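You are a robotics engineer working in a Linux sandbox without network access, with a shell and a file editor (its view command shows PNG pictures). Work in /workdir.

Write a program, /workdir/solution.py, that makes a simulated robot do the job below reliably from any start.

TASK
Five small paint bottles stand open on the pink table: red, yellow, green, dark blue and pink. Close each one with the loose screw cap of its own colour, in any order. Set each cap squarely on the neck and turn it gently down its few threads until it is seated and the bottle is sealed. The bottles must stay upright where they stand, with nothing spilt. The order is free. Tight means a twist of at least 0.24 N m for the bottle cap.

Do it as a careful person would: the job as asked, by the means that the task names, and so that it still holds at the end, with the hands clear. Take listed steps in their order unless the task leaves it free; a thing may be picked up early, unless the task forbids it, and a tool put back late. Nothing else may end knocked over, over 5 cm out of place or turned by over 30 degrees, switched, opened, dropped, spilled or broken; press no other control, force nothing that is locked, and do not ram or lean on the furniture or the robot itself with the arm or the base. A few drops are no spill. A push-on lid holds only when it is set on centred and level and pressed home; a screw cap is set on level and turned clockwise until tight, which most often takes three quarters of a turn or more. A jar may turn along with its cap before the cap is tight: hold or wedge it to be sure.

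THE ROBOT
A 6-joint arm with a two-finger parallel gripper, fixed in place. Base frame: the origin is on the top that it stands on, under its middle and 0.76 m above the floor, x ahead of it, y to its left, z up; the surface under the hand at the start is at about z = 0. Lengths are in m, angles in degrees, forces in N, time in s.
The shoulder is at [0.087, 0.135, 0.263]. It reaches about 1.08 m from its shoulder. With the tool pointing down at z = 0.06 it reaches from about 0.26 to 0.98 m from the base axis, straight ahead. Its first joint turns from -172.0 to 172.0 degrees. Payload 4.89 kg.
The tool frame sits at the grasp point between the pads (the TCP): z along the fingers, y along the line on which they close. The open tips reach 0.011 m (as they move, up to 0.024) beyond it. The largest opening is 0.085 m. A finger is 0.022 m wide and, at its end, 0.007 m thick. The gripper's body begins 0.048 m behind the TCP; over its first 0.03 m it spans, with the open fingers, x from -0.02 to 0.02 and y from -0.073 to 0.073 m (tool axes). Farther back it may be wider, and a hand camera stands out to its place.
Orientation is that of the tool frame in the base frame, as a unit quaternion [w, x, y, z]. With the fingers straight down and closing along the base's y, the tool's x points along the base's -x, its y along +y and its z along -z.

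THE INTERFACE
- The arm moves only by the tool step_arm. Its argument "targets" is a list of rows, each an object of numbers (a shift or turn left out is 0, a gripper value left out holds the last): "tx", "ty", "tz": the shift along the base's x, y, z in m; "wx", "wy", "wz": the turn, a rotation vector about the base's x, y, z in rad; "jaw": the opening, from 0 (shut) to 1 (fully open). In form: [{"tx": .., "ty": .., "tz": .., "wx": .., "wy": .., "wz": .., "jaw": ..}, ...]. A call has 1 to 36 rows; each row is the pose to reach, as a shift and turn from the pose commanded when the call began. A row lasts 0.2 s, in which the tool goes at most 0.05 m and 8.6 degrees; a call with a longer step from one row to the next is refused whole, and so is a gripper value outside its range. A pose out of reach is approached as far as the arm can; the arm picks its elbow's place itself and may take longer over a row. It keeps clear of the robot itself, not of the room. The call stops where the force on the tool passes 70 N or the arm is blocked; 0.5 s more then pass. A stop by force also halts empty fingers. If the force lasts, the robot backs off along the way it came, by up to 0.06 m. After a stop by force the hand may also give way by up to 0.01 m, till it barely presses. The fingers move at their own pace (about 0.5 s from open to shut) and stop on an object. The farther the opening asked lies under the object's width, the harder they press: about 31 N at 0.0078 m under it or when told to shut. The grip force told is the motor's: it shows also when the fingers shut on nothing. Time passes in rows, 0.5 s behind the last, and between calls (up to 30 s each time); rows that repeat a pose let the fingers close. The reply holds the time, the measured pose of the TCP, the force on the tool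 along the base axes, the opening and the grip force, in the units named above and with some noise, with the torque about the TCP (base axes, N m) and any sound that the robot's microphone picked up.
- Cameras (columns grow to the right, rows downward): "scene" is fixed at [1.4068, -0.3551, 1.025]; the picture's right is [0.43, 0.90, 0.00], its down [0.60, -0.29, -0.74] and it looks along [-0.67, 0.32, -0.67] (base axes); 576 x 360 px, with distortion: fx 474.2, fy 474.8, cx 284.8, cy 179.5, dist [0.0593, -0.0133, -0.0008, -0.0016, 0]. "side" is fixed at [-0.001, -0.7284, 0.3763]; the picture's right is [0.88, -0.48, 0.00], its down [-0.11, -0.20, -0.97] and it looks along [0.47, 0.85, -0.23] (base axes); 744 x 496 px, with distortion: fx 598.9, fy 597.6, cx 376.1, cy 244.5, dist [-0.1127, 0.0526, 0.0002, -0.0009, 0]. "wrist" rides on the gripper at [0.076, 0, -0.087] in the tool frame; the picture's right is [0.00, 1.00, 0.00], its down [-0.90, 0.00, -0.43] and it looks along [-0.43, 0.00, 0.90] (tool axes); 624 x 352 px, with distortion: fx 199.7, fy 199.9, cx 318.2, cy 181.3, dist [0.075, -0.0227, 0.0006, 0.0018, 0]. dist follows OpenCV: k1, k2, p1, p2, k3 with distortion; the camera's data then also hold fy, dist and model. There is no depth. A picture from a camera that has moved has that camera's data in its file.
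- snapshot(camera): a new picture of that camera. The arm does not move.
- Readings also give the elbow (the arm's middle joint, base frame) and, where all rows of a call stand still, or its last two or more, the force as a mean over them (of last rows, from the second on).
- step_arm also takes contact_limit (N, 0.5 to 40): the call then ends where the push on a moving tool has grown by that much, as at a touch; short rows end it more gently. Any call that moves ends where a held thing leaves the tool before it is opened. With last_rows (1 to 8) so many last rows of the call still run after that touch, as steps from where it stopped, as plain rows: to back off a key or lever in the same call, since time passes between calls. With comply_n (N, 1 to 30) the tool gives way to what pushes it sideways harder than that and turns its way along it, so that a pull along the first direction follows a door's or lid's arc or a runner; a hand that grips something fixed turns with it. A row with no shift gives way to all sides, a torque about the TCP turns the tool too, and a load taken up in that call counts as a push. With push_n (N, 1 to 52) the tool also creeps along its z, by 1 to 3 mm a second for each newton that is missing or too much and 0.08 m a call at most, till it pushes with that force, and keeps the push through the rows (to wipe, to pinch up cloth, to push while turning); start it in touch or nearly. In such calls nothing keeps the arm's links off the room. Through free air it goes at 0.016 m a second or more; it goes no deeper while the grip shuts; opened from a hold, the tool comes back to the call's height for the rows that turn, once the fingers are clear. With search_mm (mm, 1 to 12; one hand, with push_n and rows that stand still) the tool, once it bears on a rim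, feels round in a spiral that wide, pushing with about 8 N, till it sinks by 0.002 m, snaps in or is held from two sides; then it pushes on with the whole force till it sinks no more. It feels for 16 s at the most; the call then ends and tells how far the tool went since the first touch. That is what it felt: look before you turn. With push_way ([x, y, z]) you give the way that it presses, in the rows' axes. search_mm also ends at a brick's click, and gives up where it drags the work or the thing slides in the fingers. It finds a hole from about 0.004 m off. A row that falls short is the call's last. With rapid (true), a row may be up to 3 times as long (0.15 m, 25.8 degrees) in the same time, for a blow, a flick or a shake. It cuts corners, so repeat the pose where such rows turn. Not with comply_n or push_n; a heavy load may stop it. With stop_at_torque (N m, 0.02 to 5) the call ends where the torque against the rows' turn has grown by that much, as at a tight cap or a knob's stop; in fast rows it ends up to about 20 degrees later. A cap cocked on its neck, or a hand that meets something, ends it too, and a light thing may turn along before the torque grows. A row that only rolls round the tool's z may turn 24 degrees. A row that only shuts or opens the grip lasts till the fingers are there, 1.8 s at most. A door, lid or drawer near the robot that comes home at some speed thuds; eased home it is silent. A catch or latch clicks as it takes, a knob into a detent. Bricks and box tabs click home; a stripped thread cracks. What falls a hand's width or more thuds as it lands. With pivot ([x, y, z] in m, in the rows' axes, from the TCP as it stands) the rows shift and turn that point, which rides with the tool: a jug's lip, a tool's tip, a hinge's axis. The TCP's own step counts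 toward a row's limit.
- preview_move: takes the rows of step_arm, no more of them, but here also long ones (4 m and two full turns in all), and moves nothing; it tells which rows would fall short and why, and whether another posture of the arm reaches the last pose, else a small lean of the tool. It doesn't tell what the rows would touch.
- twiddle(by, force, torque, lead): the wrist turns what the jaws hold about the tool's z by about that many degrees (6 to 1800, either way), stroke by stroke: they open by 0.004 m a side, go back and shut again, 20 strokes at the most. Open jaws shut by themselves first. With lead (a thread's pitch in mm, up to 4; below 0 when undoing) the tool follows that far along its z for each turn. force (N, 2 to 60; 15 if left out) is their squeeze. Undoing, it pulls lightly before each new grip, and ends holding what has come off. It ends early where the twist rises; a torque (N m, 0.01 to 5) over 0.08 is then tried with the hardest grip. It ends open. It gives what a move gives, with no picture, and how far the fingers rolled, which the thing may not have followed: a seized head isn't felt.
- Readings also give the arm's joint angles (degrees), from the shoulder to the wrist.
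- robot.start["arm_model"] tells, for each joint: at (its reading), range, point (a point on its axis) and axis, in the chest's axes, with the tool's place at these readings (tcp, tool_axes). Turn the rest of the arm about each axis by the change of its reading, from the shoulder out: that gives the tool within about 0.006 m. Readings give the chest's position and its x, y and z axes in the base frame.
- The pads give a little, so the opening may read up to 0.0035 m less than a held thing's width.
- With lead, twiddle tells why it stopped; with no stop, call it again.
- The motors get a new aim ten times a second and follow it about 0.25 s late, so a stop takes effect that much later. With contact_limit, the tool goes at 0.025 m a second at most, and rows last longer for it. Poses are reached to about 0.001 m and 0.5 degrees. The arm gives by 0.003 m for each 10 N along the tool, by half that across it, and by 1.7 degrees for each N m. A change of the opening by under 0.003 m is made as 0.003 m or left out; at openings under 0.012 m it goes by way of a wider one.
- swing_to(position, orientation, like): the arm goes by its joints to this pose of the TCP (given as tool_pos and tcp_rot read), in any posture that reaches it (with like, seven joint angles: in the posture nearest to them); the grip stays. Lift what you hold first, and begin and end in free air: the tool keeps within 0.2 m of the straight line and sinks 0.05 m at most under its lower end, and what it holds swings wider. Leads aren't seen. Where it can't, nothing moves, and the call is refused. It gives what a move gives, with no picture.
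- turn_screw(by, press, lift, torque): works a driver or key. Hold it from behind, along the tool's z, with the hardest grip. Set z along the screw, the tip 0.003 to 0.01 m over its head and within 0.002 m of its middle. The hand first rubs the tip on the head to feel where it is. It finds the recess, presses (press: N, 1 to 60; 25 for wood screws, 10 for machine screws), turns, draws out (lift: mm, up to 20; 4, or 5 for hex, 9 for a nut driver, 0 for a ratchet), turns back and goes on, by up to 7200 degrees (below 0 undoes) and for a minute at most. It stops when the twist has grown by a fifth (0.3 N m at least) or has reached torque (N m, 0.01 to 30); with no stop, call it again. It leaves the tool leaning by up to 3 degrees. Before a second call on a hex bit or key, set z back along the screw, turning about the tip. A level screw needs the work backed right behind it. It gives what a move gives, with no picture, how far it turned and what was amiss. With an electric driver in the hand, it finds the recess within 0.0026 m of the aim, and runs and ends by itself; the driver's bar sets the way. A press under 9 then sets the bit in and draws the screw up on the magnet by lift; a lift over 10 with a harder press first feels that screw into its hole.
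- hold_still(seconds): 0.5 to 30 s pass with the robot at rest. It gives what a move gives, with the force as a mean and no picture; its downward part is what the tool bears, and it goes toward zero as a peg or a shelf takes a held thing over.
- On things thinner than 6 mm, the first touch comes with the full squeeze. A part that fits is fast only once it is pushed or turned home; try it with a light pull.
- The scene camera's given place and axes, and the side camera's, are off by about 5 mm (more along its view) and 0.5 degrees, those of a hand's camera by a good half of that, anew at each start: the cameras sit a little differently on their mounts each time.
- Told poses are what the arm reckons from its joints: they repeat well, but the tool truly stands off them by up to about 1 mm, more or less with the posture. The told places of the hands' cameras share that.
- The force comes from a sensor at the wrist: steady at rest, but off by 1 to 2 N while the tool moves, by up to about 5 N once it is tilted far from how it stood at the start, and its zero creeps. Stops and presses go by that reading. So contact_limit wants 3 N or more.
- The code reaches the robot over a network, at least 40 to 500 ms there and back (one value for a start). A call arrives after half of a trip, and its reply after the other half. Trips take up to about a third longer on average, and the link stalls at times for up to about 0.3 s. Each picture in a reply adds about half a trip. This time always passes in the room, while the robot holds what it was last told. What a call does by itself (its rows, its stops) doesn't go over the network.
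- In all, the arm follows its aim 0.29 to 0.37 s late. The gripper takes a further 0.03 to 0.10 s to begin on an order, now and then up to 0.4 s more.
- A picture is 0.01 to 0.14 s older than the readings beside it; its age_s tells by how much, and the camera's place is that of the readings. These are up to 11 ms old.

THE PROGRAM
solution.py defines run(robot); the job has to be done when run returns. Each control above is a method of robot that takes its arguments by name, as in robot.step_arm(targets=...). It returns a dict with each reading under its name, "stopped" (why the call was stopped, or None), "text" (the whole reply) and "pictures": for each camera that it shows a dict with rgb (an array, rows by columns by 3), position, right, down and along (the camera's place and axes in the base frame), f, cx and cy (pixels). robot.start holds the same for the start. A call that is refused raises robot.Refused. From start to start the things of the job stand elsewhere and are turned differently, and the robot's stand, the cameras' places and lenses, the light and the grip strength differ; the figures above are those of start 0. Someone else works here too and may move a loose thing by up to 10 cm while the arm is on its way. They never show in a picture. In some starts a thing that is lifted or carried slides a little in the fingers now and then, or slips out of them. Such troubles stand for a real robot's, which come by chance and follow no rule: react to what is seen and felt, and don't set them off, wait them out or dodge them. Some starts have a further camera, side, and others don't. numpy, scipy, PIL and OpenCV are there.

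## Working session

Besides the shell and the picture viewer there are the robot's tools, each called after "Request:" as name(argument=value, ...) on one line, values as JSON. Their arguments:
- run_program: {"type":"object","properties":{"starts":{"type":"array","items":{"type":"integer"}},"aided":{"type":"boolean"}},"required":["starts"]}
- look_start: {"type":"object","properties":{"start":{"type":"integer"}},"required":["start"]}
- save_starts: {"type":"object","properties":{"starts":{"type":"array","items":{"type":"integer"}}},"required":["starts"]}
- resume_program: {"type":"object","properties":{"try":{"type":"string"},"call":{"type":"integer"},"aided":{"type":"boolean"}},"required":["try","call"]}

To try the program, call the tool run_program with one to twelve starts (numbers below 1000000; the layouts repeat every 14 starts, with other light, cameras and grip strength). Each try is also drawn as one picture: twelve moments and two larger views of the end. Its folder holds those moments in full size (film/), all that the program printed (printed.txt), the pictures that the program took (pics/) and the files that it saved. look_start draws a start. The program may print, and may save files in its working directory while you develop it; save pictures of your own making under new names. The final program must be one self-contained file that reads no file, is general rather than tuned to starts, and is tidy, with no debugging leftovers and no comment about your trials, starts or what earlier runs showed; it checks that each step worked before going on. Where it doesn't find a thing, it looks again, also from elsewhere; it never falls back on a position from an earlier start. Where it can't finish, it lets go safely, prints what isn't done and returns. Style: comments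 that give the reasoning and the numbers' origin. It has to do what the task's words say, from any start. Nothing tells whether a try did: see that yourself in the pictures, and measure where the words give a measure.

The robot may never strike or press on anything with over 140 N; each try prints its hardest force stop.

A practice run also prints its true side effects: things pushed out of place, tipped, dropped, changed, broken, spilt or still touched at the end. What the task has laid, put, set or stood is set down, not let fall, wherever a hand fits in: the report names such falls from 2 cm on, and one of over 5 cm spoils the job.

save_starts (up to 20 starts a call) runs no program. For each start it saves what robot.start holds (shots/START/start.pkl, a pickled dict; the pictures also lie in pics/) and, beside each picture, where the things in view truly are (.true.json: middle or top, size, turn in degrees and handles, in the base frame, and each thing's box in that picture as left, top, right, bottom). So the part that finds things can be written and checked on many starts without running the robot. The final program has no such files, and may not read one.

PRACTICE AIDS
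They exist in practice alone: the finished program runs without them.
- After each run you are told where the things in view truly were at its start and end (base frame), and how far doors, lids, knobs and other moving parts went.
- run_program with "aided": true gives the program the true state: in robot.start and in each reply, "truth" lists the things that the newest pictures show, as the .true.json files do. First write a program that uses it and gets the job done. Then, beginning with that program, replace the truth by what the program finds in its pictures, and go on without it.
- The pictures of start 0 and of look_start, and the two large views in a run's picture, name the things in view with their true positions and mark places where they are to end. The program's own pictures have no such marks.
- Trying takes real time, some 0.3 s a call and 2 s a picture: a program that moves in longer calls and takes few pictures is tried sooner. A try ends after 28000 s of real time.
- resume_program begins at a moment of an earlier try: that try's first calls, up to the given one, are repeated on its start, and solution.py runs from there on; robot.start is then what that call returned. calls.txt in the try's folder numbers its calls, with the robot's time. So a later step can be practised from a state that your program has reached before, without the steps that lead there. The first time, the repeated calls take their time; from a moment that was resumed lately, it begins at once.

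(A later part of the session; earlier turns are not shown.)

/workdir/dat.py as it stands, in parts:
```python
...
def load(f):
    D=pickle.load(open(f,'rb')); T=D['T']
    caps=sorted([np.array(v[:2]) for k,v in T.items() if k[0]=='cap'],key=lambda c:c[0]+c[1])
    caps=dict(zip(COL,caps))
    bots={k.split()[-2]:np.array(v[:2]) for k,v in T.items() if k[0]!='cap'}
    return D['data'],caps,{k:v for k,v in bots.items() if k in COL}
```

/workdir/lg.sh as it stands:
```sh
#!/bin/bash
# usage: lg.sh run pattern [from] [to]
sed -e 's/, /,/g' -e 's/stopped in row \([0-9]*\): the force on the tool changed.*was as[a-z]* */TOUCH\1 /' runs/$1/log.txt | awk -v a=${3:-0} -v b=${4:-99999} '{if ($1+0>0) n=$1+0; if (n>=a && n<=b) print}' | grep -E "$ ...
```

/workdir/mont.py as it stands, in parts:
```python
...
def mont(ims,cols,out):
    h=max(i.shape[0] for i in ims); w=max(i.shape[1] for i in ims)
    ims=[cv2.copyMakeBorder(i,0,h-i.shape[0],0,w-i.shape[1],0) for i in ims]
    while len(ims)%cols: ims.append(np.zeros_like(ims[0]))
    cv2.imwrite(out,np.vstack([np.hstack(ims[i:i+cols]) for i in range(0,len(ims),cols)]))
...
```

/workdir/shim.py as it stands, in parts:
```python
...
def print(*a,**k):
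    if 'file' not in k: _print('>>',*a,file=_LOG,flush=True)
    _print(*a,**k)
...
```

```bash
cd /workdir && python3 summ.py 015_start53; python3 summ.py 015_start44; ./lg.sh 015_start53 'spot' ; ./lg.sh 015_start44 'spot'
```

```text
== 015_start53
SURVEY22 #78 grip36N <1.0 true [ 0.4 -0.3 -0. ]> tap126.9 <0.0 true [ 1.1 -0.3 -0.7]> r126.9 r126.2 r125.4 r124.4 r124.5 #107 top138.0(152) 12 16 28 29 30 32 58N(145) 
    >> The dark blue bottle is closed and tight.
#143 grip35N <2.0 true [ 0.6 -0.2 -1.8]> tap124.9 <2.5 true [-0.1 0.4 -2.3]> r124.8 r124.2 r123.5 r122.6 r122.5 #169 top138.0(-90) 13 15 21 23 23 26 26 31 36 58N(-102) 
    >> The red bottle is closed and tight.
#211 grip36N <6.5 true [-0.4 -0.6 -4.7]> tap131.9 tap131.8 tap131.8 tap122.5 <6.0 true [-0.6 -0.3 -5.3]> r122.4 r121.7 r120.9 r119.9 r119.8 #245 top138.0(75) 13 16 22 24 22 32 30 58N(68) 
    >> The yellow bottle is closed and tight.
 
    >> Setback at the green bottle: the fingers came down on something.
#300 grip36N fit!0.20 <17.0 true [ 0. 0.3 -0. ]> 
    >> Setback at the pink bottle: the cap has slid too far up the fingers.
#325 grip36N <-0.5 true [0.5 0.4 0.4]> tap127.2 <-0.5 true [ 0.1 -0.3 -0.2]> r127.2 r126.4 r125.5 r124.5 r124.7 #353 top137.9(-146) 11 16 17 21 25 26 26 31 60N(-154) 
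    >> The green bottle is closed and tight.
fit!0.06 SURVEY5 fit!0.23 fit!0.20 fit!0.21 SURVEY5 fit!0.34 
    >> Setback at the pink bottle: something is in the way to the cap.
fit!0.33 
    >> Setback at the pink bottle: something is in the way to the cap.
fit!0.34 
    >> Setback at the pink bottle: something is in the way to the cap.
fit!0.34 
    >> Setback at the pink bottle: something is in the way to the cap.
 
    >> Not done: the pink bottle (something is in the way to the cap).
== 015_start44
SURVEY25 #81 grip41N <0.0 true [ 0.7 -0. -0.6]> tap136.6 tap126.7 <-1.5 true [ 1.2 0.4 -0.7]> r126.6 r126.1 r125.4 r124.4 r124.4 #113 top138.0(157) 14 17 22 23 33 33 34 57N(150) 
    >> The dark blue bottle is closed and tight.
 
    >> Setback at the red bottle: there is no room for the hand at the cap.
#150 grip41N fit!0.34 <5.0 true [-0.4 0. -2.5]> tap134.9 tap134.7 tap125.2 <4.5 true [ 0.1 0. -3.3]> r125.3 r124.3 r123.5 r122.8 r122.8 #183 top137.8(111) 11 18 21 24 24 28 35 31 57N(103) 
    >> The yellow bottle is closed and tight.
#218 grip41N <0.0 true [ 1.7 0.3 -0.2]> tap137.0 tap127.6 <-1.5 true [ 1.8 -0.2 -0.3]> r127.5 r126.7 r125.9 r125.0 r124.9 #248 top137.9(100) 17 20 23 27 27 30 37 58N(94) 
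    >> The green bottle is closed and tight.
#285 grip40N fit!0.27 <15.5 true [ 0.5 -0. -0.1]> 
    >> Setback at the pink bottle: the cap has slid too far up the fingers.
 
    >> Setback at the red bottle: there is no room for the hand at the cap.
#318 grip41N fit!0.26 <2.0 true [ 0.2 0.6 -2.2]> tap120.9 
    >> Setback at the pink bottle: no bottle was felt under the cap.
 
    >> Setback at the red bottle: there is no room for the hand at the cap.
#352 grip41N fit!0.27 <0.5 true [ 0.9 0.2 -0.1]> tap122.8 
    >> Setback at the pink bottle: no bottle was felt under the cap.
 
    >> Setback at the red bottle: there is no room for the hand at the cap.
#383 grip42N fit!0.27 <2.5 true [ 1.1 0.1 -3.3]> tap120.8 
    >> Setback at the pink bottle: no bottle was felt under the cap.
 
    >> Setback at the red bottle: there is no room for the hand at the cap.
#413 grip41N fit!0.26 <16.0 true [1.3 0.3 0. ]> 
    >> Setback at the pink bottle: the cap has slid too far up the fingers.
 
    >> Not done: the red bottle (there is no room for the hand at the cap).
 
    >> Not done: the pink bottle (the cap has slid too far up the fingers).
   spot cap 22 dark blue 0.41 [ 0.405 -0.338]; green 0.36 [ 0.724 -0.024]; red 0.31 [ 0.512 -0.234]; yellow 0.29 [ 0.616 -0.129]; pink 0.24 [0.339 0.392]; pink 0.23 [0.831 0.081]; pink 0.20 [0.591 0.602]; red 0.20 [0.213 0.264]; pink 0
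   spot bottle 22 pink 0.32 [0.597 0.136]; pink 0.30 [0.512 0.408]; red 0.29 [ 0.6   -0.232]; green 0.29 [0.777 0.162]; dark blue 0.28 [ 0.303 -0.476]; yellow 0.25 [ 0.782 -0.06 ]; pink 0.19 [0.204 0.267]; yellow 0.19 [ 0.64  -0.124]; 
   spot cap 5 pink 0.27 [0.34 0.39]; green 0.18 [0.4   0.465]; dark blue 0.17 [0.51 0.43]
   spot bottle 5 green 0.24 [0.777 0.162]; green 0.19 [0.398 0.434]
   spot cap 5 
   spot bottle 5 green 0.25 [0.777 0.162]; yellow 0.20 [ 0.78 -0.06]
   spot cap 25 dark blue 0.37 [ 0.446 -0.376]; green 0.36 [ 0.765 -0.057]; yellow 0.32 [ 0.658 -0.164]; red 0.28 [ 0.552 -0.27 ]; pink 0.24 [0.873 0.048]; pink 0.19 [0.633 0.573]; pink 0.19 [0.558 0.381]; red 0.19 [0.25  0.237]; red 0.
   spot bottle 25 green 0.34 [0.646 0.194]; dark blue 0.29 [ 0.55  -0.156]; red 0.28 [ 0.474 -0.198]; yellow 0.27 [ 0.598 -0.306]; red 0.27 [0.243 0.222]; dark blue 0.21 [0.376 0.345]; pink 0.21 [0.554 0.376]; pink 0.20 [0.748 0.008]; 
```

```bash
cd /workdir && W=260 ./lg.sh 015_start53 '.' 262 325
```

```text
262 tighten/step t 462.4 d[-0.1 -0.0 -0.5] [0.7856,-0.0586,0.1368] lean 0.3 0.1 roll -124.2 F [0.7,-0.7,58.4] T [-0.07,-0.05,0.22] w 0.0 26.1   | bot [0.785,-0.059,0.055] 74/0 | cap [0.785,-0.059,0.106] -16/0
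263 tighten/step t 463.5 d[-0.2 0.1 0.1] [0.7858,-0.0587,0.1367] lean 0.0 0.0 roll -120.2 F [0.6,-0.5,58.6] T [-0.07,-0.05,0.24] w 0.0 26.0   | bot [0.785,-0.059,0.055] 74/0 | cap [0.785,-0.059,0.105] -20/0
264 tighten/step t 464.6 d[-0.3 0.2 0.2] [0.7857,-0.0587,0.1366] lean 0.2 -0.1 roll -116.2 F [2.4,-3.1,58.1] T [-0.04,-0.04,0.22] w 0.0 25.5   | bot [0.785,-0.059,0.055] 73/0 | cap [0.785,-0.059,0.105] -24/0
265 tighten/step t 465.7 d[0.0 -0.3 0.0] [0.7858,-0.0589,0.1366] lean -0.2 0.3 roll -112.5 F [1.4,-1.1,56.0] T [-0.17,-0.1,0.32] w 0.0 25.7   | bot [0.785,-0.059,0.055] 73/0 | cap [0.785,-0.059,0.105] -27/0
266 tighten/step t 466.8 d[-0.3 0.2 -0.6] [0.7853,-0.0587,0.1368] lean 0.0 -0.2 roll -108.4 F [1.2,-2.2,58.5] T [-0.04,-0.04,0.3] w 0.0 26.3   | bot [0.784,-0.059,0.055] 69/0 | cap [0.784,-0.059,0.105] -31/0
267 tighten/release t 469.3 d[6.9 -2.1 31.2] [0.7855,-0.0584,0.1375] lean -0.1 0.2 roll -107.8 F [-0.4,-0.1,1.6] T [-0.05,-0.02,-0.02] w 0.0 25.8   | bot [0.784,-0.059,0.055] 68/0 | cap [0.785,-0.059,0.106] -32/0
268 tighten/rise t 470.4 d[0.0 0.0 32.5] [0.7852,-0.0583,0.1706] lean 0.1 0.1 roll -107.8 F [-0.1,-0.1,1.1] T [-0.01,0.01,0.0] w 0.0 28.7   | bot [0.784,-0.059,0.055] 68/0 | cap [0.784,-0.059,0.106] -32/0
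269 find_closed/measure/travel t 473.1 d[-63.5 41.8 -10.6] [0.7218,-0.0169,0.1598] lean 0.2 0.2 roll -160.0 F [0.3,-0.1,1.2] T [0.0,0.04,-0.03] w 0.0 28.7   | cap [0.728,-0.021,0.008] 45/0
270 find_closed/measure SNAP 59
   fit 2 [ 0.7883 -0.0595] 0.56 yellow
>> The yellow bottle is closed and tight.
271 find_bottle/measure/travel t 475.4 d[-18.0 199.5 0.2] [0.7038,0.1829,0.1597] lean -0.0 -0.3 roll -160.0 F [0.1,-0.2,1.2] T [-0.01,0.02,-0.04] w 0.0 29.2  
272 find_bottle/measure SNAP 60
   fit 2 [0.7837 0.1654] 0.68 green
273 find_bottle/measure/travel t 476.8 d[2.5 3.0 0.3] [0.7068,0.1854,0.1597] lean -0.3 0.2 roll -159.9 F [0.6,0.0,0.5] T [-0.04,0.09,0.0] w 0.0 29.0  
274 find_bottle/measure SNAP 61
   fit 2 [0.7839 0.1652] 0.68 green
275 pick_cap/grip t 478.9 d[0.0 0.0 0.0] [0.7068,0.1853,0.1597] lean -0.2 0.1 roll -159.9 F [0.45,-0.01,0.68] T [-0.06,0.06,0.0] w 0.0504 0.1  
276 pick_cap/measure/travel t 484.4 d[76.2 -189.0 0.2] [0.7831,-0.0033,0.1601] lean -0.0 0.2 roll -24.1 F [-0.2,0.7,1.0] T [-0.14,-0.02,-0.01] w 0.0504 0.0  
277 pick_cap/measure/travel t 486.5 d[10.4 -52.3 0.1] [0.7931,-0.0556,0.1605] lean -0.2 0.2 roll 9.7 F [-0.2,0.2,1.0] T [-0.03,-0.01,-0.01] w 0.0504 0.1   | bot [0.784,-0.059,0.055] 68/0 | cap [0.784,-0.059,0.106] -32/0
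278 pick_cap/measure SNAP 62
   fit 1 [ 0.724  -0.0204] 0.80 green
279 pick_cap/measure/travel t 487.9 d[4.5 2.7 -0.5] [0.7974,-0.0525,0.1602] lean -0.1 -0.3 roll 10.1 F [0.0,0.3,1.3] T [-0.06,0.01,-0.02] w 0.0504 0.1   | bot [0.784,-0.059,0.055] 68/0 | cap [0.784,-0.059,0.106] -32/0
280 pick_cap/measure SNAP 63
   fit 1 [ 0.7242 -0.0201] 0.80 green
281 pick_cap/travel t 489.5 d[-68.8 31.4 -0.2] [0.7284,-0.0214,0.1595] lean 0.3 0.2 roll 14.9 F [0.2,0.0,1.4] T [-0.02,0.05,-0.03] w 0.0504 0.0   | cap [0.728,-0.021,0.008] 45/0
282 pick_cap/descend t 497.4 d[0.0 0.0 -112.5] [0.7286,-0.0211,0.0476] lean 0.3 0.2 roll 14.9 F [0.2,0.0,1.4] T [-0.03,0.03,-0.01] w 0.0504 0.1   | cap [0.728,-0.021,0.008] 45/0
283 pick_cap/settle/travel t 498.8 d[0.0 0.0 -0.6] [0.7285,-0.0211,0.0466] lean -0.1 -0.1 roll 15.1 F [0.0,0.1,1.3] T [-0.03,0.01,0.0] w 0.0504 0.0   | cap [0.728,-0.021,0.008] 45/0
284 pick_cap/descend t 501.6 d[0.0 0.0 -19.6] [0.7293,-0.0216,0.0304] lean -0.1 -0.2 roll 15.1 F [-0.3,-0.5,2.8] T [0.02,-0.07,-0.01] w 0.0504 0.1 TOUCH  | cap [0.728,-0.021,0.008] 45/0
>> Setback at the green bottle: the fingers came down on something.
285 recover/rise t 503.6 d[0.0 0.0 139.6] [0.7283,-0.0213,0.1697] lean -0.2 -0.2 roll 15.0 F [0.2,0.1,1.0] T [-0.03,0.03,-0.02] w 0.0504 0.1   | cap [0.728,-0.021,0.008] 45/0
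286 find_bottle/measure/travel t 509.1 d[-159.3 155.1 -7.8] [0.5689,0.1336,0.1615] lean 0.0 -0.4 roll -124.8 F [0.3,-0.3,1.0] T [0.0,0.05,0.0] w 0.0504 0.1  
287 find_bottle/measure/travel t 511.2 d[-44.7 24.9 -1.9] [0.5245,0.1586,0.1601] lean 0.3 -0.2 roll -159.9 F [0.5,0.0,0.9] T [-0.02,0.11,-0.01] w 0.0504 0.0  
288 find_bottle/measure SNAP 64
   fit 2 [0.6052 0.1389] 0.71 pink
289 find_bottle/measure/travel t 512.6 d[3.7 2.5 -0.1] [0.5285,0.1617,0.1601] lean -0.3 0.2 roll -160.1 F [-0.3,-0.1,1.6] T [0.0,-0.05,-0.03] w 0.0504 0.1  
290 find_bottle/measure SNAP 65
   fit 2 [0.6053 0.1392] 0.74 pink
291 pick_cap/grip t 514.3 d[0.0 0.0 0.0] [0.5284,0.1616,0.1601] lean -0.4 0.2 roll -160.1 F [-0.4,-0.2,1.43] T [0.01,-0.03,-0.04] w 0.0504 0.0  
292 pick_cap/measure/travel t 516.8 d[232.1 -52.1 -0.1] [0.7607,0.109,0.1593] lean -0.0 -0.2 roll -159.9 F [0.0,0.4,1.1] T [-0.09,0.02,-0.02] w 0.0504 0.0  
293 pick_cap/measure SNAP 66
   fit 1 [0.8386 0.0851] 0.69 pink
294 pick_cap/measure/travel t 518.2 d[2.8 4.8 0.7] [0.7633,0.1142,0.1606] lean 0.5 0.0 roll -160.1 F [-0.5,0.1,1.1] T [-0.04,-0.06,0.0] w 0.0504 0.1  
295 pick_cap/measure SNAP 67
   fit 1 [0.8389 0.0851] 0.68 pink
296 pick_cap/travel t 519.9 d[71.2 -28.4 -0.6] [0.8346,0.085,0.1599] lean -0.3 0.2 roll -160.2 F [-0.7,0.3,1.5] T [-0.09,-0.07,-0.03] w 0.0504 0.1   | cap [0.834,0.085,0.008] 45/0
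297 pick_cap/descend t 527.8 d[0.0 0.0 -112.9] [0.8347,0.0854,0.047] lean -0.2 0.0 roll -160.2 F [-0.1,0.5,1.1] T [-0.08,-0.01,0.01] w 0.0504 0.0   | cap [0.834,0.085,0.008] 45/0
298 pick_cap/settle/travel t 529.1 d[-0.2 0.4 0.0] [0.8347,0.0854,0.047] lean -0.2 0.0 roll -159.7 F [0.2,0.1,1.2] T [-0.01,0.05,0.0] w 0.0504 0.0   | cap [0.834,0.085,0.008] 45/0
299 pick_cap/descend t 531.8 d[0.0 0.0 -20.0] [0.8349,0.0854,0.0272] lean -0.2 0.0 roll -159.7 F [-0.1,0.4,1.8] T [-0.1,0.0,-0.02] w 0.0504 0.0   | cap [0.834,0.085,0.008] 45/0
300 pick_cap/grip t 533.6 d[0.0 0.0 0.0] [0.8349,0.0855,0.0274] lean -0.2 0.2 roll -159.7 F [-0.51,0.06,3.3] T [-0.02,-0.03,0.0] w 0.0275 35.5   | cap [0.835,0.086,0.008] 45/0
301 pick_cap SNAP 68
   fit 2 [0.8381 0.0867] 0.20 pink
302 pick_cap/rise t 535.6 d[0.0 0.0 142.6] [0.8342,0.0857,0.1694] lean -0.2 0.0 roll -159.7 F [-0.5,-0.2,1.1] T [0.02,-0.03,-0.03] w 0.0275 35.3   | cap [0.834,0.086,0.15] 45/0
303 find_bottle/measure/travel t 538.5 d[-305.8 75.6 -9.4] [0.5286,0.1614,0.1604] lean 0.2 -0.3 roll -159.9 F [0.5,0.3,1.2] T [-0.04,0.08,-0.04] w 0.0272 35.7   | cap [0.529,0.161,0.141] 56/1
304 find_bottle/measure SNAP 69
   fit 2 [0.6054 0.1393] 0.74 pink
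305 set_on/travel t 540.1 d[73.0 -21.9 -0.4] [0.6015,0.1391,0.1594] lean -0.2 0.2 roll -160.2 F [-0.2,0.4,1.1] T [-0.09,-0.01,0.0] w 0.0272 35.1   | bot [0.601,0.138,0.055] 6/0 | cap [0.601,0.139,0.14] 53/0
306 set_on SNAP 70
   slide 17.0 true [ 0.   0.3 -0. ]
307 set_on/settle/travel t 541.9 d[0.1 0.4 -34.0] [0.6028,0.1398,0.1364] lean 0.5 -0.6 roll -159.4 F [-4.3,-0.6,27.1] T [-0.36,0.21,-0.06] w 0.0275 35.8   | bot [0.601,0.138,0.055] 6/0 | cap [0.603,0.139,0.118] 53/2
308 set_on/settle t 543.0 d[-1.2 -0.3 -11.0] [0.6017,0.1401,0.1237] lean 0.6 0.0 roll -159.6 F [-2.4,2.0,24.7] T [-0.19,0.16,-0.03] w 0.0272 34.6   | bot [0.601,0.141,0.055] 3/0 | cap [0.601,0.141,0.108] 59/0
309 set_on/settle t 544.1 d[-0.1 -0.6 1.7] [0.6017,0.1398,0.1237] lean 0.6 0.1 roll -159.7 F [-0.9,2.1,21.7] T [-0.09,0.14,-0.03] w 0.0272 34.8   | bot [0.601,0.141,0.055] 3/0 | cap [0.601,0.14,0.109] 59/0
>> Setback at the pink bottle: the cap has slid too far up the fingers.
310 recover/rise t 545.2 d[0.0 0.0 46.3] [0.5998,0.139,0.1627] lean 0.4 0.1 roll -159.8 F [0.0,0.2,0.2] T [-0.04,0.04,-0.03] w 0.0272 34.3   | bot [0.599,0.14,0.094] 3/0 | cap [0.599,0.14,0.147] 59/0
311 recover/travel t 547.7 d[234.7 -53.2 7.3] [0.8345,0.0858,0.1697] lean 0.0 0.2 roll -160.0 F [-0.6,-0.2,-0.1] T [0.0,-0.08,0.01] w 0.0272 34.7   | bot [0.833,0.087,0.101] -1/1 | cap [0.833,0.086,0.154] 55/1
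312 recover/descend t 551.4 d[0.0 0.0 -122.7] [0.835,0.0858,0.1241] lean -0.1 0.2 roll -160.1 F [-0.5,0.2,1.5] T [-0.06,-0.05,-0.01] w 0.0272 34.5 TOUCH  | bot [0.833,0.087,0.055] -1/1 | cap [0.834,0.086,0.109] 55/1
313 recover/let_go/grip t 553.1 d[0.0 0.0 0.0] [0.835,0.0858,0.1241] lean -0.1 0.2 roll -160.1 F [-0.39,0.02,1.21] T [-0.02,-0.04,-0.01] w 0.0499 0.1   | bot [0.833,0.087,0.055] -1/0 | cap [0.833,0.087,0.109] 55/0
314 recover/let_go/rise t 554.2 d[0.0 0.0 45.9] [0.835,0.0861,0.1703] lean 0.0 0.2 roll -160.0 F [0.0,0.1,1.1] T [-0.04,0.05,-0.02] w 0.0499 0.1   | bot [0.833,0.087,0.055] -1/0 | cap [0.833,0.087,0.109] 55/0
315 find_bottle/measure/travel t 556.1 d[-128.5 99.6 -10.3] [0.7063,0.1854,0.1598] lean -0.2 -0.4 roll -159.7 F [0.1,-0.3,1.0] T [0.01,0.0,-0.02] w 0.0499 0.1  
316 find_bottle/measure SNAP 71
   fit 2 [0.7839 0.1651] 0.67 green
317 pick_cap/grip t 557.8 d[0.0 0.0 0.0] [0.7065,0.1853,0.1597] lean -0.3 -0.3 roll -159.7 F [0.02,-0.37,0.9] T [0.0,-0.01,-0.02] w 0.0499 0.1  
318 pick_cap/measure/travel t 563.3 d[77.4 -191.5 0.2] [0.7838,-0.0062,0.1595] lean -0.0 0.1 roll -20.1 F [0.0,0.2,1.2] T [-0.06,0.02,0.01] w 0.0499 0.2  
319 pick_cap/measure/travel t 565.4 d[10.5 -53.0 0.1] [0.7946,-0.0592,0.1595] lean -0.3 0.1 roll 15.2 F [-0.4,0.5,1.2] T [-0.09,-0.03,-0.03] w 0.0499 0.1   | bot [0.784,-0.059,0.055] 68/0 | cap [0.784,-0.059,0.106] -32/0
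320 pick_cap/measure SNAP 72
   fit 1 [ 0.7242 -0.0199] 0.81 green
321 pick_cap/travel t 567.0 d[-66.1 37.9 0.5] [0.7285,-0.0213,0.1606] lean 0.2 -0.3 roll 15.1 F [-0.2,0.3,1.3] T [-0.06,-0.03,-0.02] w 0.0499 0.2   | cap [0.728,-0.021,0.008] 45/0
322 pick_cap/descend t 575.0 d[0.0 0.0 -113.6] [0.7287,-0.0213,0.047] lean 0.2 -0.3 roll 15.1 F [0.0,0.3,1.2] T [-0.08,0.03,0.0] w 0.0499 0.0   | cap [0.728,-0.021,0.008] 45/0
323 pick_cap/settle/travel t 576.2 d[-0.2 -0.0 0.0] [0.7287,-0.0214,0.047] lean -0.1 0.0 roll 14.9 F [0.0,0.0,1.2] T [-0.06,0.02,0.01] w 0.0499 0.1   | cap [0.728,-0.021,0.008] 45/0
324 pick_cap/descend t 579.0 d[0.0 0.0 -20.0] [0.7278,-0.0212,0.0263] lean -0.1 0.0 roll 14.9 F [-0.2,-0.1,1.2] T [-0.03,-0.02,-0.02] w 0.0499 0.1   | cap [0.728,-0.021,0.008] 45/0
325 pick_cap/grip t 580.7 d[0.0 0.0 0.0] [0.7279,-0.0212,0.0264] lean -0.1 0.0 roll 14.9 F [-0.04,0.21,1.4] T [-0.12,0.0,-0.03] w 0.0272 35.6   | cap [0.728,-0.021,0.008] 45/0
```

View /workdir/runs/015_start53/film.png

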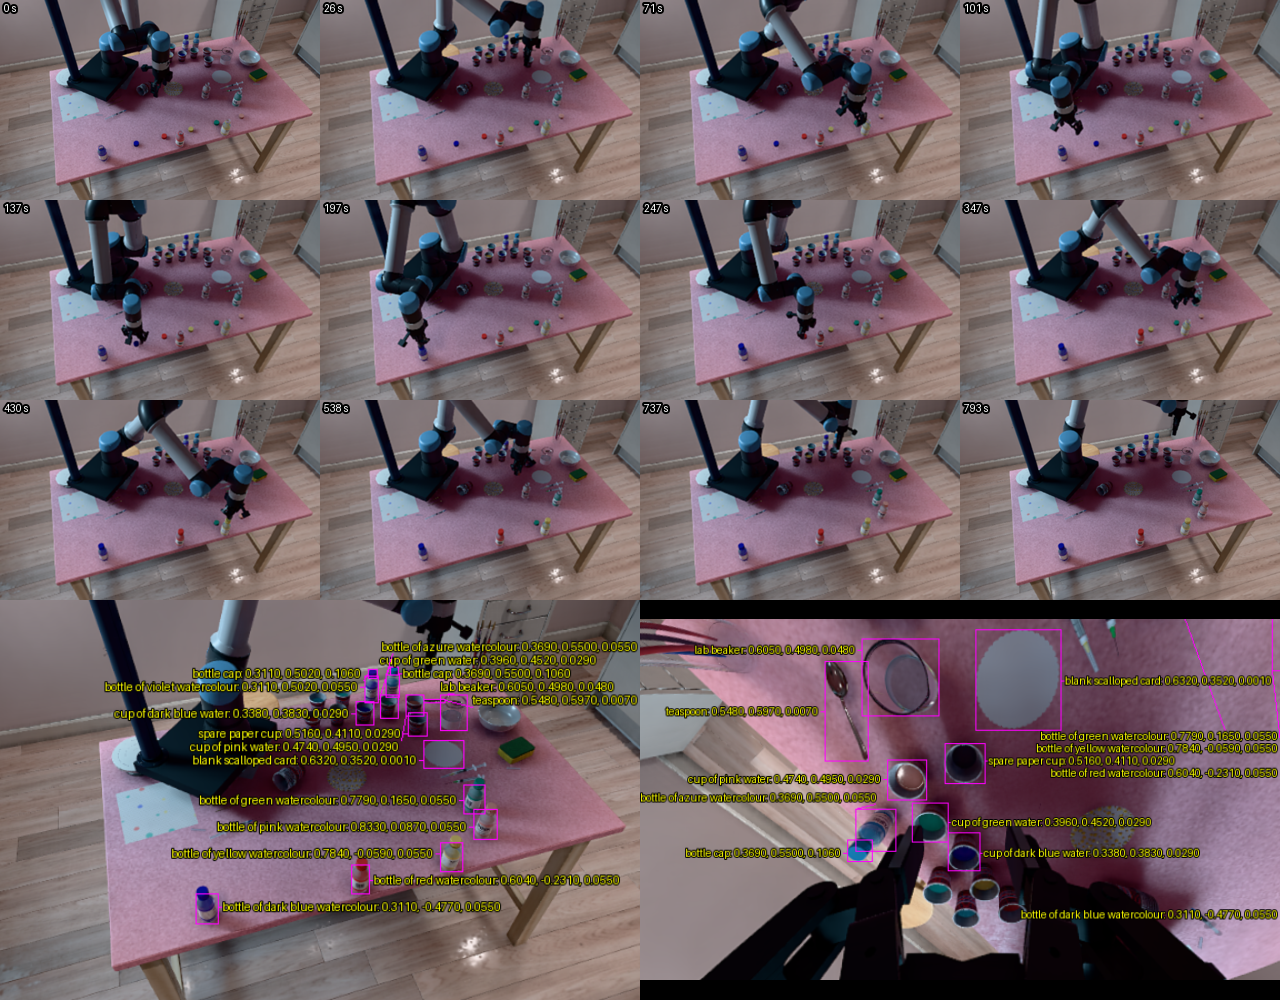

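```bash
cd /workdir && W=420 ./lg.sh 015_start44 'spot' ; W=230 ./lg.sh 015_start44 '.' 296 328
```

```text
   spot cap 25 dark blue 0.37 [ 0.446 -0.376]; green 0.36 [ 0.765 -0.057]; yellow 0.32 [ 0.658 -0.164]; red 0.28 [ 0.552 -0.27 ]; pink 0.24 [0.873 0.048]; pink 0.19 [0.633 0.573]; pink 0.19 [0.558 0.381]; red 0.19 [0.25  0.237]; red 0.17 [ 0.471 -0.202]; green 0.17 [0.218 0.332]; green 0.17 [0.273 0.405]; green 0.16 [0.442 0.424]; pink 0.16 [ 0.273 -0.056]
   spot bottle 25 green 0.34 [0.646 0.194]; dark blue 0.29 [ 0.55  -0.156]; red 0.28 [ 0.474 -0.198]; yellow 0.27 [ 0.598 -0.306]; red 0.27 [0.243 0.222]; dark blue 0.21 [0.376 0.345]; pink 0.21 [0.554 0.376]; pink 0.20 [0.748 0.008]; green 0.19 [0.29  0.375]; red 0.19 [ 0.582 -0.272]; pink 0.17 [0.519 0.458]
296 recover/travel t 543.6 d[319.4 -325.5 -0.5] [0.8693,0.0499,0.1701] lean 0.3 -0.1 roll -160.3 F [-0.4,0.3,-0.6] T [-0.04,-0.03,-0.01] w 0.0272 40.3   | cap [0.87,0.049,0.157] 51/0
297 recover/descend t 551.6 d[0.0 0.0 -123.1] [0.8692,0.0501,0.0473] lean 0.3 -0.1 roll -160.3 F [0.2,0.7,-0.6] T [-0.09,0.04,0.03] w 0.0272 39.6   | cap [0.87,0.05,0.034] 51/0
298 recover/descend t 555.1 d[0.0 0.0 -32.3] [0.8696,0.0499,0.024] lean 0.3 -0.1 roll -160.3 F [-0.2,0.5,0.1] T [-0.04,0.0,0.0] w 0.0272 38.9 TOUCH  | cap [0.87,0.049,0.011] 51/0
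299 recover/let_go/grip t 556.9 d[0.0 0.0 0.0] [0.8696,0.0498,0.024] lean 0.3 -0.1 roll -160.3 F [-0.03,0.31,-0.3] T [-0.04,0.03,0.0] w 0.0501 0.1   | cap [0.872,0.053,0.008] 51/0
300 recover/let_go/rise t 558.8 d[0.0 0.0 146.0] [0.8692,0.0499,0.1697] lean 0.3 -0.1 roll -160.3 F [-0.1,-0.3,-1.4] T [0.06,-0.02,-0.01] w 0.0501 0.1   | cap [0.872,0.053,0.008] 51/0
301 find_bottle/measure/travel t 563.0 d[-437.3 -180.9 -9.7] [0.4322,-0.13,0.1603] lean -0.1 0.1 roll -159.6 F [0.5,-0.1,-0.6] T [0.05,0.09,0.0] w 0.0501 0.1  
302 find_bottle/measure SNAP 66
   fit 2 [ 0.4715 -0.1936] 0.49 red
303 pick_cap/grip t 564.8 d[0.0 0.0 0.0] [0.4324,-0.13,0.1603] lean -0.2 0.1 roll -159.6 F [0.55,-0.12,-0.84] T [0.01,0.1,0.0] w 0.0501 0.0  
304 pick_cap/measure/travel t 569.4 d[195.1 -126.4 -0.3] [0.6278,-0.2575,0.1602] lean 0.1 -0.1 roll -44.9 F [-0.2,1.1,-0.9] T [-0.15,-0.01,0.01] w 0.0501 0.2  
305 pick_cap/measure SNAP 67
   fit 1 [ 0.5544 -0.269 ] 0.68 red
>> Setback at the red bottle: there is no room for the hand at the cap.
306 find_bottle/measure/travel t 575.1 d[-89.6 556.0 -0.2] [0.5375,0.2986,0.1597] lean 0.5 0.0 roll -143.7 F [-0.1,0.1,-0.8] T [-0.01,-0.03,-0.01] w 0.0501 0.0  
307 find_bottle/measure/travel t 576.9 d[-62.6 67.5 -0.0] [0.4748,0.3662,0.1591] lean 0.1 0.1 roll -160.2 F [-0.2,-0.4,-1.0] T [0.06,-0.01,0.0] w 0.0501 0.1  
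308 find_bottle/measure SNAP 68
   fit 2 [0.5483 0.3768] 0.64 pink
309 pick_cap/grip t 578.7 d[0.0 0.0 0.0] [0.4749,0.3661,0.1591] lean 0.1 0.1 roll -160.1 F [-0.2,-0.08,-1.02] T [0.05,0.0,-0.01] w 0.0501 0.1  
310 pick_cap/measure/travel t 582.7 d[324.9 -284.8 0.9] [0.7998,0.0814,0.1608] lean 0.0 0.1 roll -160.2 F [-0.2,0.6,-0.7] T [-0.08,0.0,0.02] w 0.0501 0.0  
311 pick_cap/measure SNAP 69
   fit 1 [0.8705 0.0565] 0.64 pink
312 pick_cap/measure/travel t 584.3 d[2.5 3.1 -0.8] [0.8027,0.0848,0.1597] lean 0.0 0.1 roll -159.9 F [-0.3,0.5,-0.9] T [-0.06,-0.02,-0.01] w 0.0501 0.1  
313 pick_cap/measure SNAP 70
   fit 1 [0.8705 0.0566] 0.64 pink
314 pick_cap/travel t 586.1 d[69.1 -30.9 0.3] [0.8716,0.0536,0.1601] lean -0.2 -0.4 roll -160.0 F [-0.5,0.7,-0.6] T [-0.09,-0.05,0.0] w 0.0501 0.1   | cap [0.872,0.053,0.008] 51/0
315 pick_cap/descend t 594.0 d[0.0 0.0 -113.1] [0.8719,0.0537,0.047] lean -0.2 -0.4 roll -160.0 F [0.3,1.0,-0.3] T [-0.13,0.04,-0.01] w 0.0501 0.1   | cap [0.872,0.053,0.008] 51/0
316 pick_cap/settle/travel t 595.4 d[-0.1 0.2 0.0] [0.8718,0.0536,0.0471] lean 0.1 -0.0 roll -159.6 F [-0.2,0.1,-0.1] T [0.0,0.0,-0.01] w 0.0501 0.1   | cap [0.872,0.053,0.008] 51/0
317 pick_cap/descend t 598.3 d[0.0 0.0 -20.1] [0.872,0.0537,0.0268] lean 0.1 -0.0 roll -159.6 F [0.2,-0.6,-0.4] T [0.09,0.05,0.01] w 0.0501 0.0   | cap [0.872,0.053,0.008] 51/0
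318 pick_cap/grip t 600.3 d[0.0 0.0 0.0] [0.871,0.0541,0.027] lean 0.0 0.0 roll -159.6 F [0.06,-0.46,-0.13] T [0.02,0.06,0.0] w 0.0272 41.0   | cap [0.872,0.054,0.008] 51/0
319 pick_cap SNAP 71
   fit 2 [0.8701 0.0561] 0.26 pink
320 pick_cap/rise t 602.5 d[0.0 0.0 143.0] [0.8709,0.054,0.1696] lean 0.0 0.0 roll -159.6 F [0.5,0.2,-0.9] T [-0.03,0.07,-0.01] w 0.0272 40.9   | cap [0.872,0.054,0.154] 52/0
321 find_bottle/measure/travel t 606.9 d[-395.7 311.6 -9.6] [0.476,0.3657,0.1604] lean 0.1 0.5 roll -160.4 F [-0.4,0.1,-0.9] T [-0.02,-0.04,-0.01] w 0.0272 40.7   | cap [0.477,0.366,0.144] 85/0
322 find_bottle/measure SNAP 72
   fit 2 [0.5487 0.3767] 0.63 pink
323 set_on/travel t 608.7 d[74.1 9.5 -0.4] [0.55,0.3746,0.1598] lean 0.0 -0.3 roll -159.9 F [-0.6,0.8,-0.3] T [-0.11,-0.08,-0.01] w 0.0272 40.6   | cap [0.551,0.374,0.143] 82/0
324 set_on SNAP 73
   slide 2.0 true [ 0.2  0.6 -2.2]
325 set_on/settle/travel t 610.5 d[0.1 0.6 -19.8] [0.5501,0.3758,0.1399] lean -0.1 0.3 roll -160.1 F [-0.3,-0.2,-0.6] T [0.02,-0.04,0.01] w 0.0272 40.9   | cap [0.551,0.376,0.124] 83/0
326 set_on/settle t 611.7 d[0.0 -0.6 0.1] [0.5501,0.3758,0.1401] lean -0.1 0.3 roll -160.1 F [-0.6,-0.3,-0.6] T [0.05,-0.07,0.02] w 0.0272 41.6   | cap [0.551,0.376,0.124] 83/0
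327 set_on/settle t 612.8 d[0.0 -0.6 -0.1] [0.5497,0.3748,0.14] lean -0.1 0.3 roll -160.2 F [-0.2,0.1,-0.9] T [-0.02,-0.02,0.01] w 0.0272 41.0   | cap [0.55,0.375,0.124] 83/0
328 set_on/descend t 615.6 d[0.0 0.0 -19.5] [0.5501,0.3749,0.1209] lean -0.1 0.3 roll -160.2 F [-0.2,-0.3,-0.2] T [0.05,-0.01,0.0] w 0.0272 40.7   | cap [0.551,0.375,0.105] 83/0
>> Setback at the pink bottle: no bottle was felt under the cap.
```

```bash
cd /workdir && cat sv.py; cat /tmp/v3.py; cat mont.py; cat dat.py
```

```text
import pickle,glob,numpy as np
import dat
_T={}
for f in dat.RUNS:
    k=int(f.split('start')[1].split('/')[0])%14
    try: _T=pickle.load(open('/workdir/layouts.pkl','rb')); break
    except Exception: _,c,b=dat.load(f); _T[k]=(c,b)
pickle.dump(_T,open('/workdir/layouts.pkl','wb'))
def truth(start):
    c,b=_T[start%14]; r=lambda d:{('dark blue' if k=='blue' else k):v for k,v in d.items()}
    return r(c),r(b)
def sets(pat='010_*'):
    for f in sorted(glob.glob('/workdir/runs/%s/pics.pkl'%pat)):
        s=int(f.split('start')[1].split('/')[0]); P=pickle.load(open(f,'rb'))
        yield s,[p['pic'] for p in P if p['where']=='survey'],*truth(s)
import sys,time; sys.path.insert(0,'/workdir')
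from sv import *; from core import *
np.set_printoptions(precision=2,suppress=True,linewidth=200)
for s,pics,caps,bots in sets():
    V=[View(p) for p in pics]; t=time.time()
    for kind,tr,ot in (('bottle',bots,caps),('cap',caps,bots)):
        H=[h for h in spot(V,kind) if 0.24<to_polar(h.xy)[0]<0.99]; o=''
        for k,c in tr.items():
            b=max([h for h in H if distance(h.xy,c)<0.02] or [Thing(c,None,0)],key=lambda h:h.score)
            o+=' %s%s %.2f/%d'%(k[0],'' if b.colour==k else '!',b.score,1e3*distance(b.xy,c))
        fs=[h for h in H if min(distance(h.xy,c) for c in tr.values())>0.02][:3]
        print(s,len(V),kind[0],o,'|',*['%.2f%s'%(h.score,'*' if min(distance(h.xy,c) for c in ot.values())<0.04 else h.xy) for h in fs])
import sys,cv2,numpy as np
def mont(ims,cols,out):
    h=max(i.shape[0] for i in ims); w=max(i.shape[1] for i in ims)
    ims=[cv2.copyMakeBorder(i,0,h-i.shape[0],0,w-i.shape[1],0) for i in ims]
    while len(ims)%cols: ims.append(np.zeros_like(ims[0]))
    cv2.imwrite(out,np.vstack([np.hstack(ims[i:i+cols]) for i in range(0,len(ims),cols)]))
if __name__=='__main__':
    mont([cv2.imread(f) for f in sys.argv[3:]],int(sys.argv[2]),sys.argv[1])
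import pickle,glob,numpy as np
RUNS=sorted(glob.glob('/workdir/runs/00[89]_start*/data.pkl'))
COL=['blue','red','yellow','green','pink']
def load(f):
    D=pickle.load(open(f,'rb')); T=D['T']
    caps=sorted([np.array(v[:2]) for k,v in T.items() if k[0]=='cap'],key=lambda c:c[0]+c[1])
    caps=dict(zip(COL,caps))
    bots={k.split()[-2]:np.array(v[:2]) for k,v in T.items() if k[0]!='cap'}
    return D['data'],caps,{k:v for k,v in bots.items() if k in COL}
```

```bash
cd /workdir && cat > /tmp/s1.py <<'E'
import sys; sys.path.insert(0,'/workdir')
import pickle,cv2,numpy as np
from mont import mont
P=pickle.load(open('runs/015_start44/pics.pkl','rb'))
Q=pickle.load(open('runs/015_start53/pics.pkl','rb'))
ims=[P[67],P[72],Q[64],Q[69]]
mont([cv2.cvtColor(np.asarray(p['pic']['rgb'],np.uint8),cv2.COLOR_RGB2BGR) for p in ims],2,'/tmp/a.png')
print([ (t['name'],t['centre'],t.get('size')) for t in P[67]['truth']])
E
python3 /tmp/s1.py
```

```text
[('bottle of green watercolour', [0.642, 0.195, 0.055], [0.042, 0.042, 0.11]), ('bottle of red watercolour', [0.472, -0.197, 0.055], [0.042, 0.042, 0.11]), ('bottle of yellow watercolour', [0.597, -0.304, 0.055], [0.042, 0.042, 0.11]), ('bottle of dark blue watercolour', [0.548, -0.151, 0.055], [0.042, 0.042, 0.11]), ('bottle of pink watercolour', [0.747, 0.007, 0.055], [0.042, 0.042, 0.11]), ('cup of green water', [0.431, 0.417, 0.029], [0.061, 0.061, 0.058]), ('spare paper cup', [0.552, 0.375, 0.029], [0.061, 0.061, 0.058]), ('cup of pink water', [0.509, 0.46, 0.029], [0.061, 0.061, 0.058]), ('bottle cap', [0.347, 0.467, 0.106], [0.028, 0.028, 0.016]), ('cup of dark blue water', [0.373, 0.348, 0.029], [0.061, 0.061, 0.058]), ('bottle cap', [0.405, 0.515, 0.106], [0.028, 0.028, 0.016]), ('bottle of violet watercolour', [0.347, 0.467,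 0.055], [0.042, 0.042, 0.11]), ('bottle of azure watercolour', [0.405, 0.515, 0.055], [0.042, 0.042, 0.11]), ('lab beaker', [0.64, 0.463, 0.048], [0.075, 0.071, 0.095]), ('cup of yellow water', [0.301, 0.293, 0.029], [0.061, 0.061, 0.058]), ('cup of turquoise water', [0.274, 0.387, 0.029], [0.061, 0.061, 0.058])]
```

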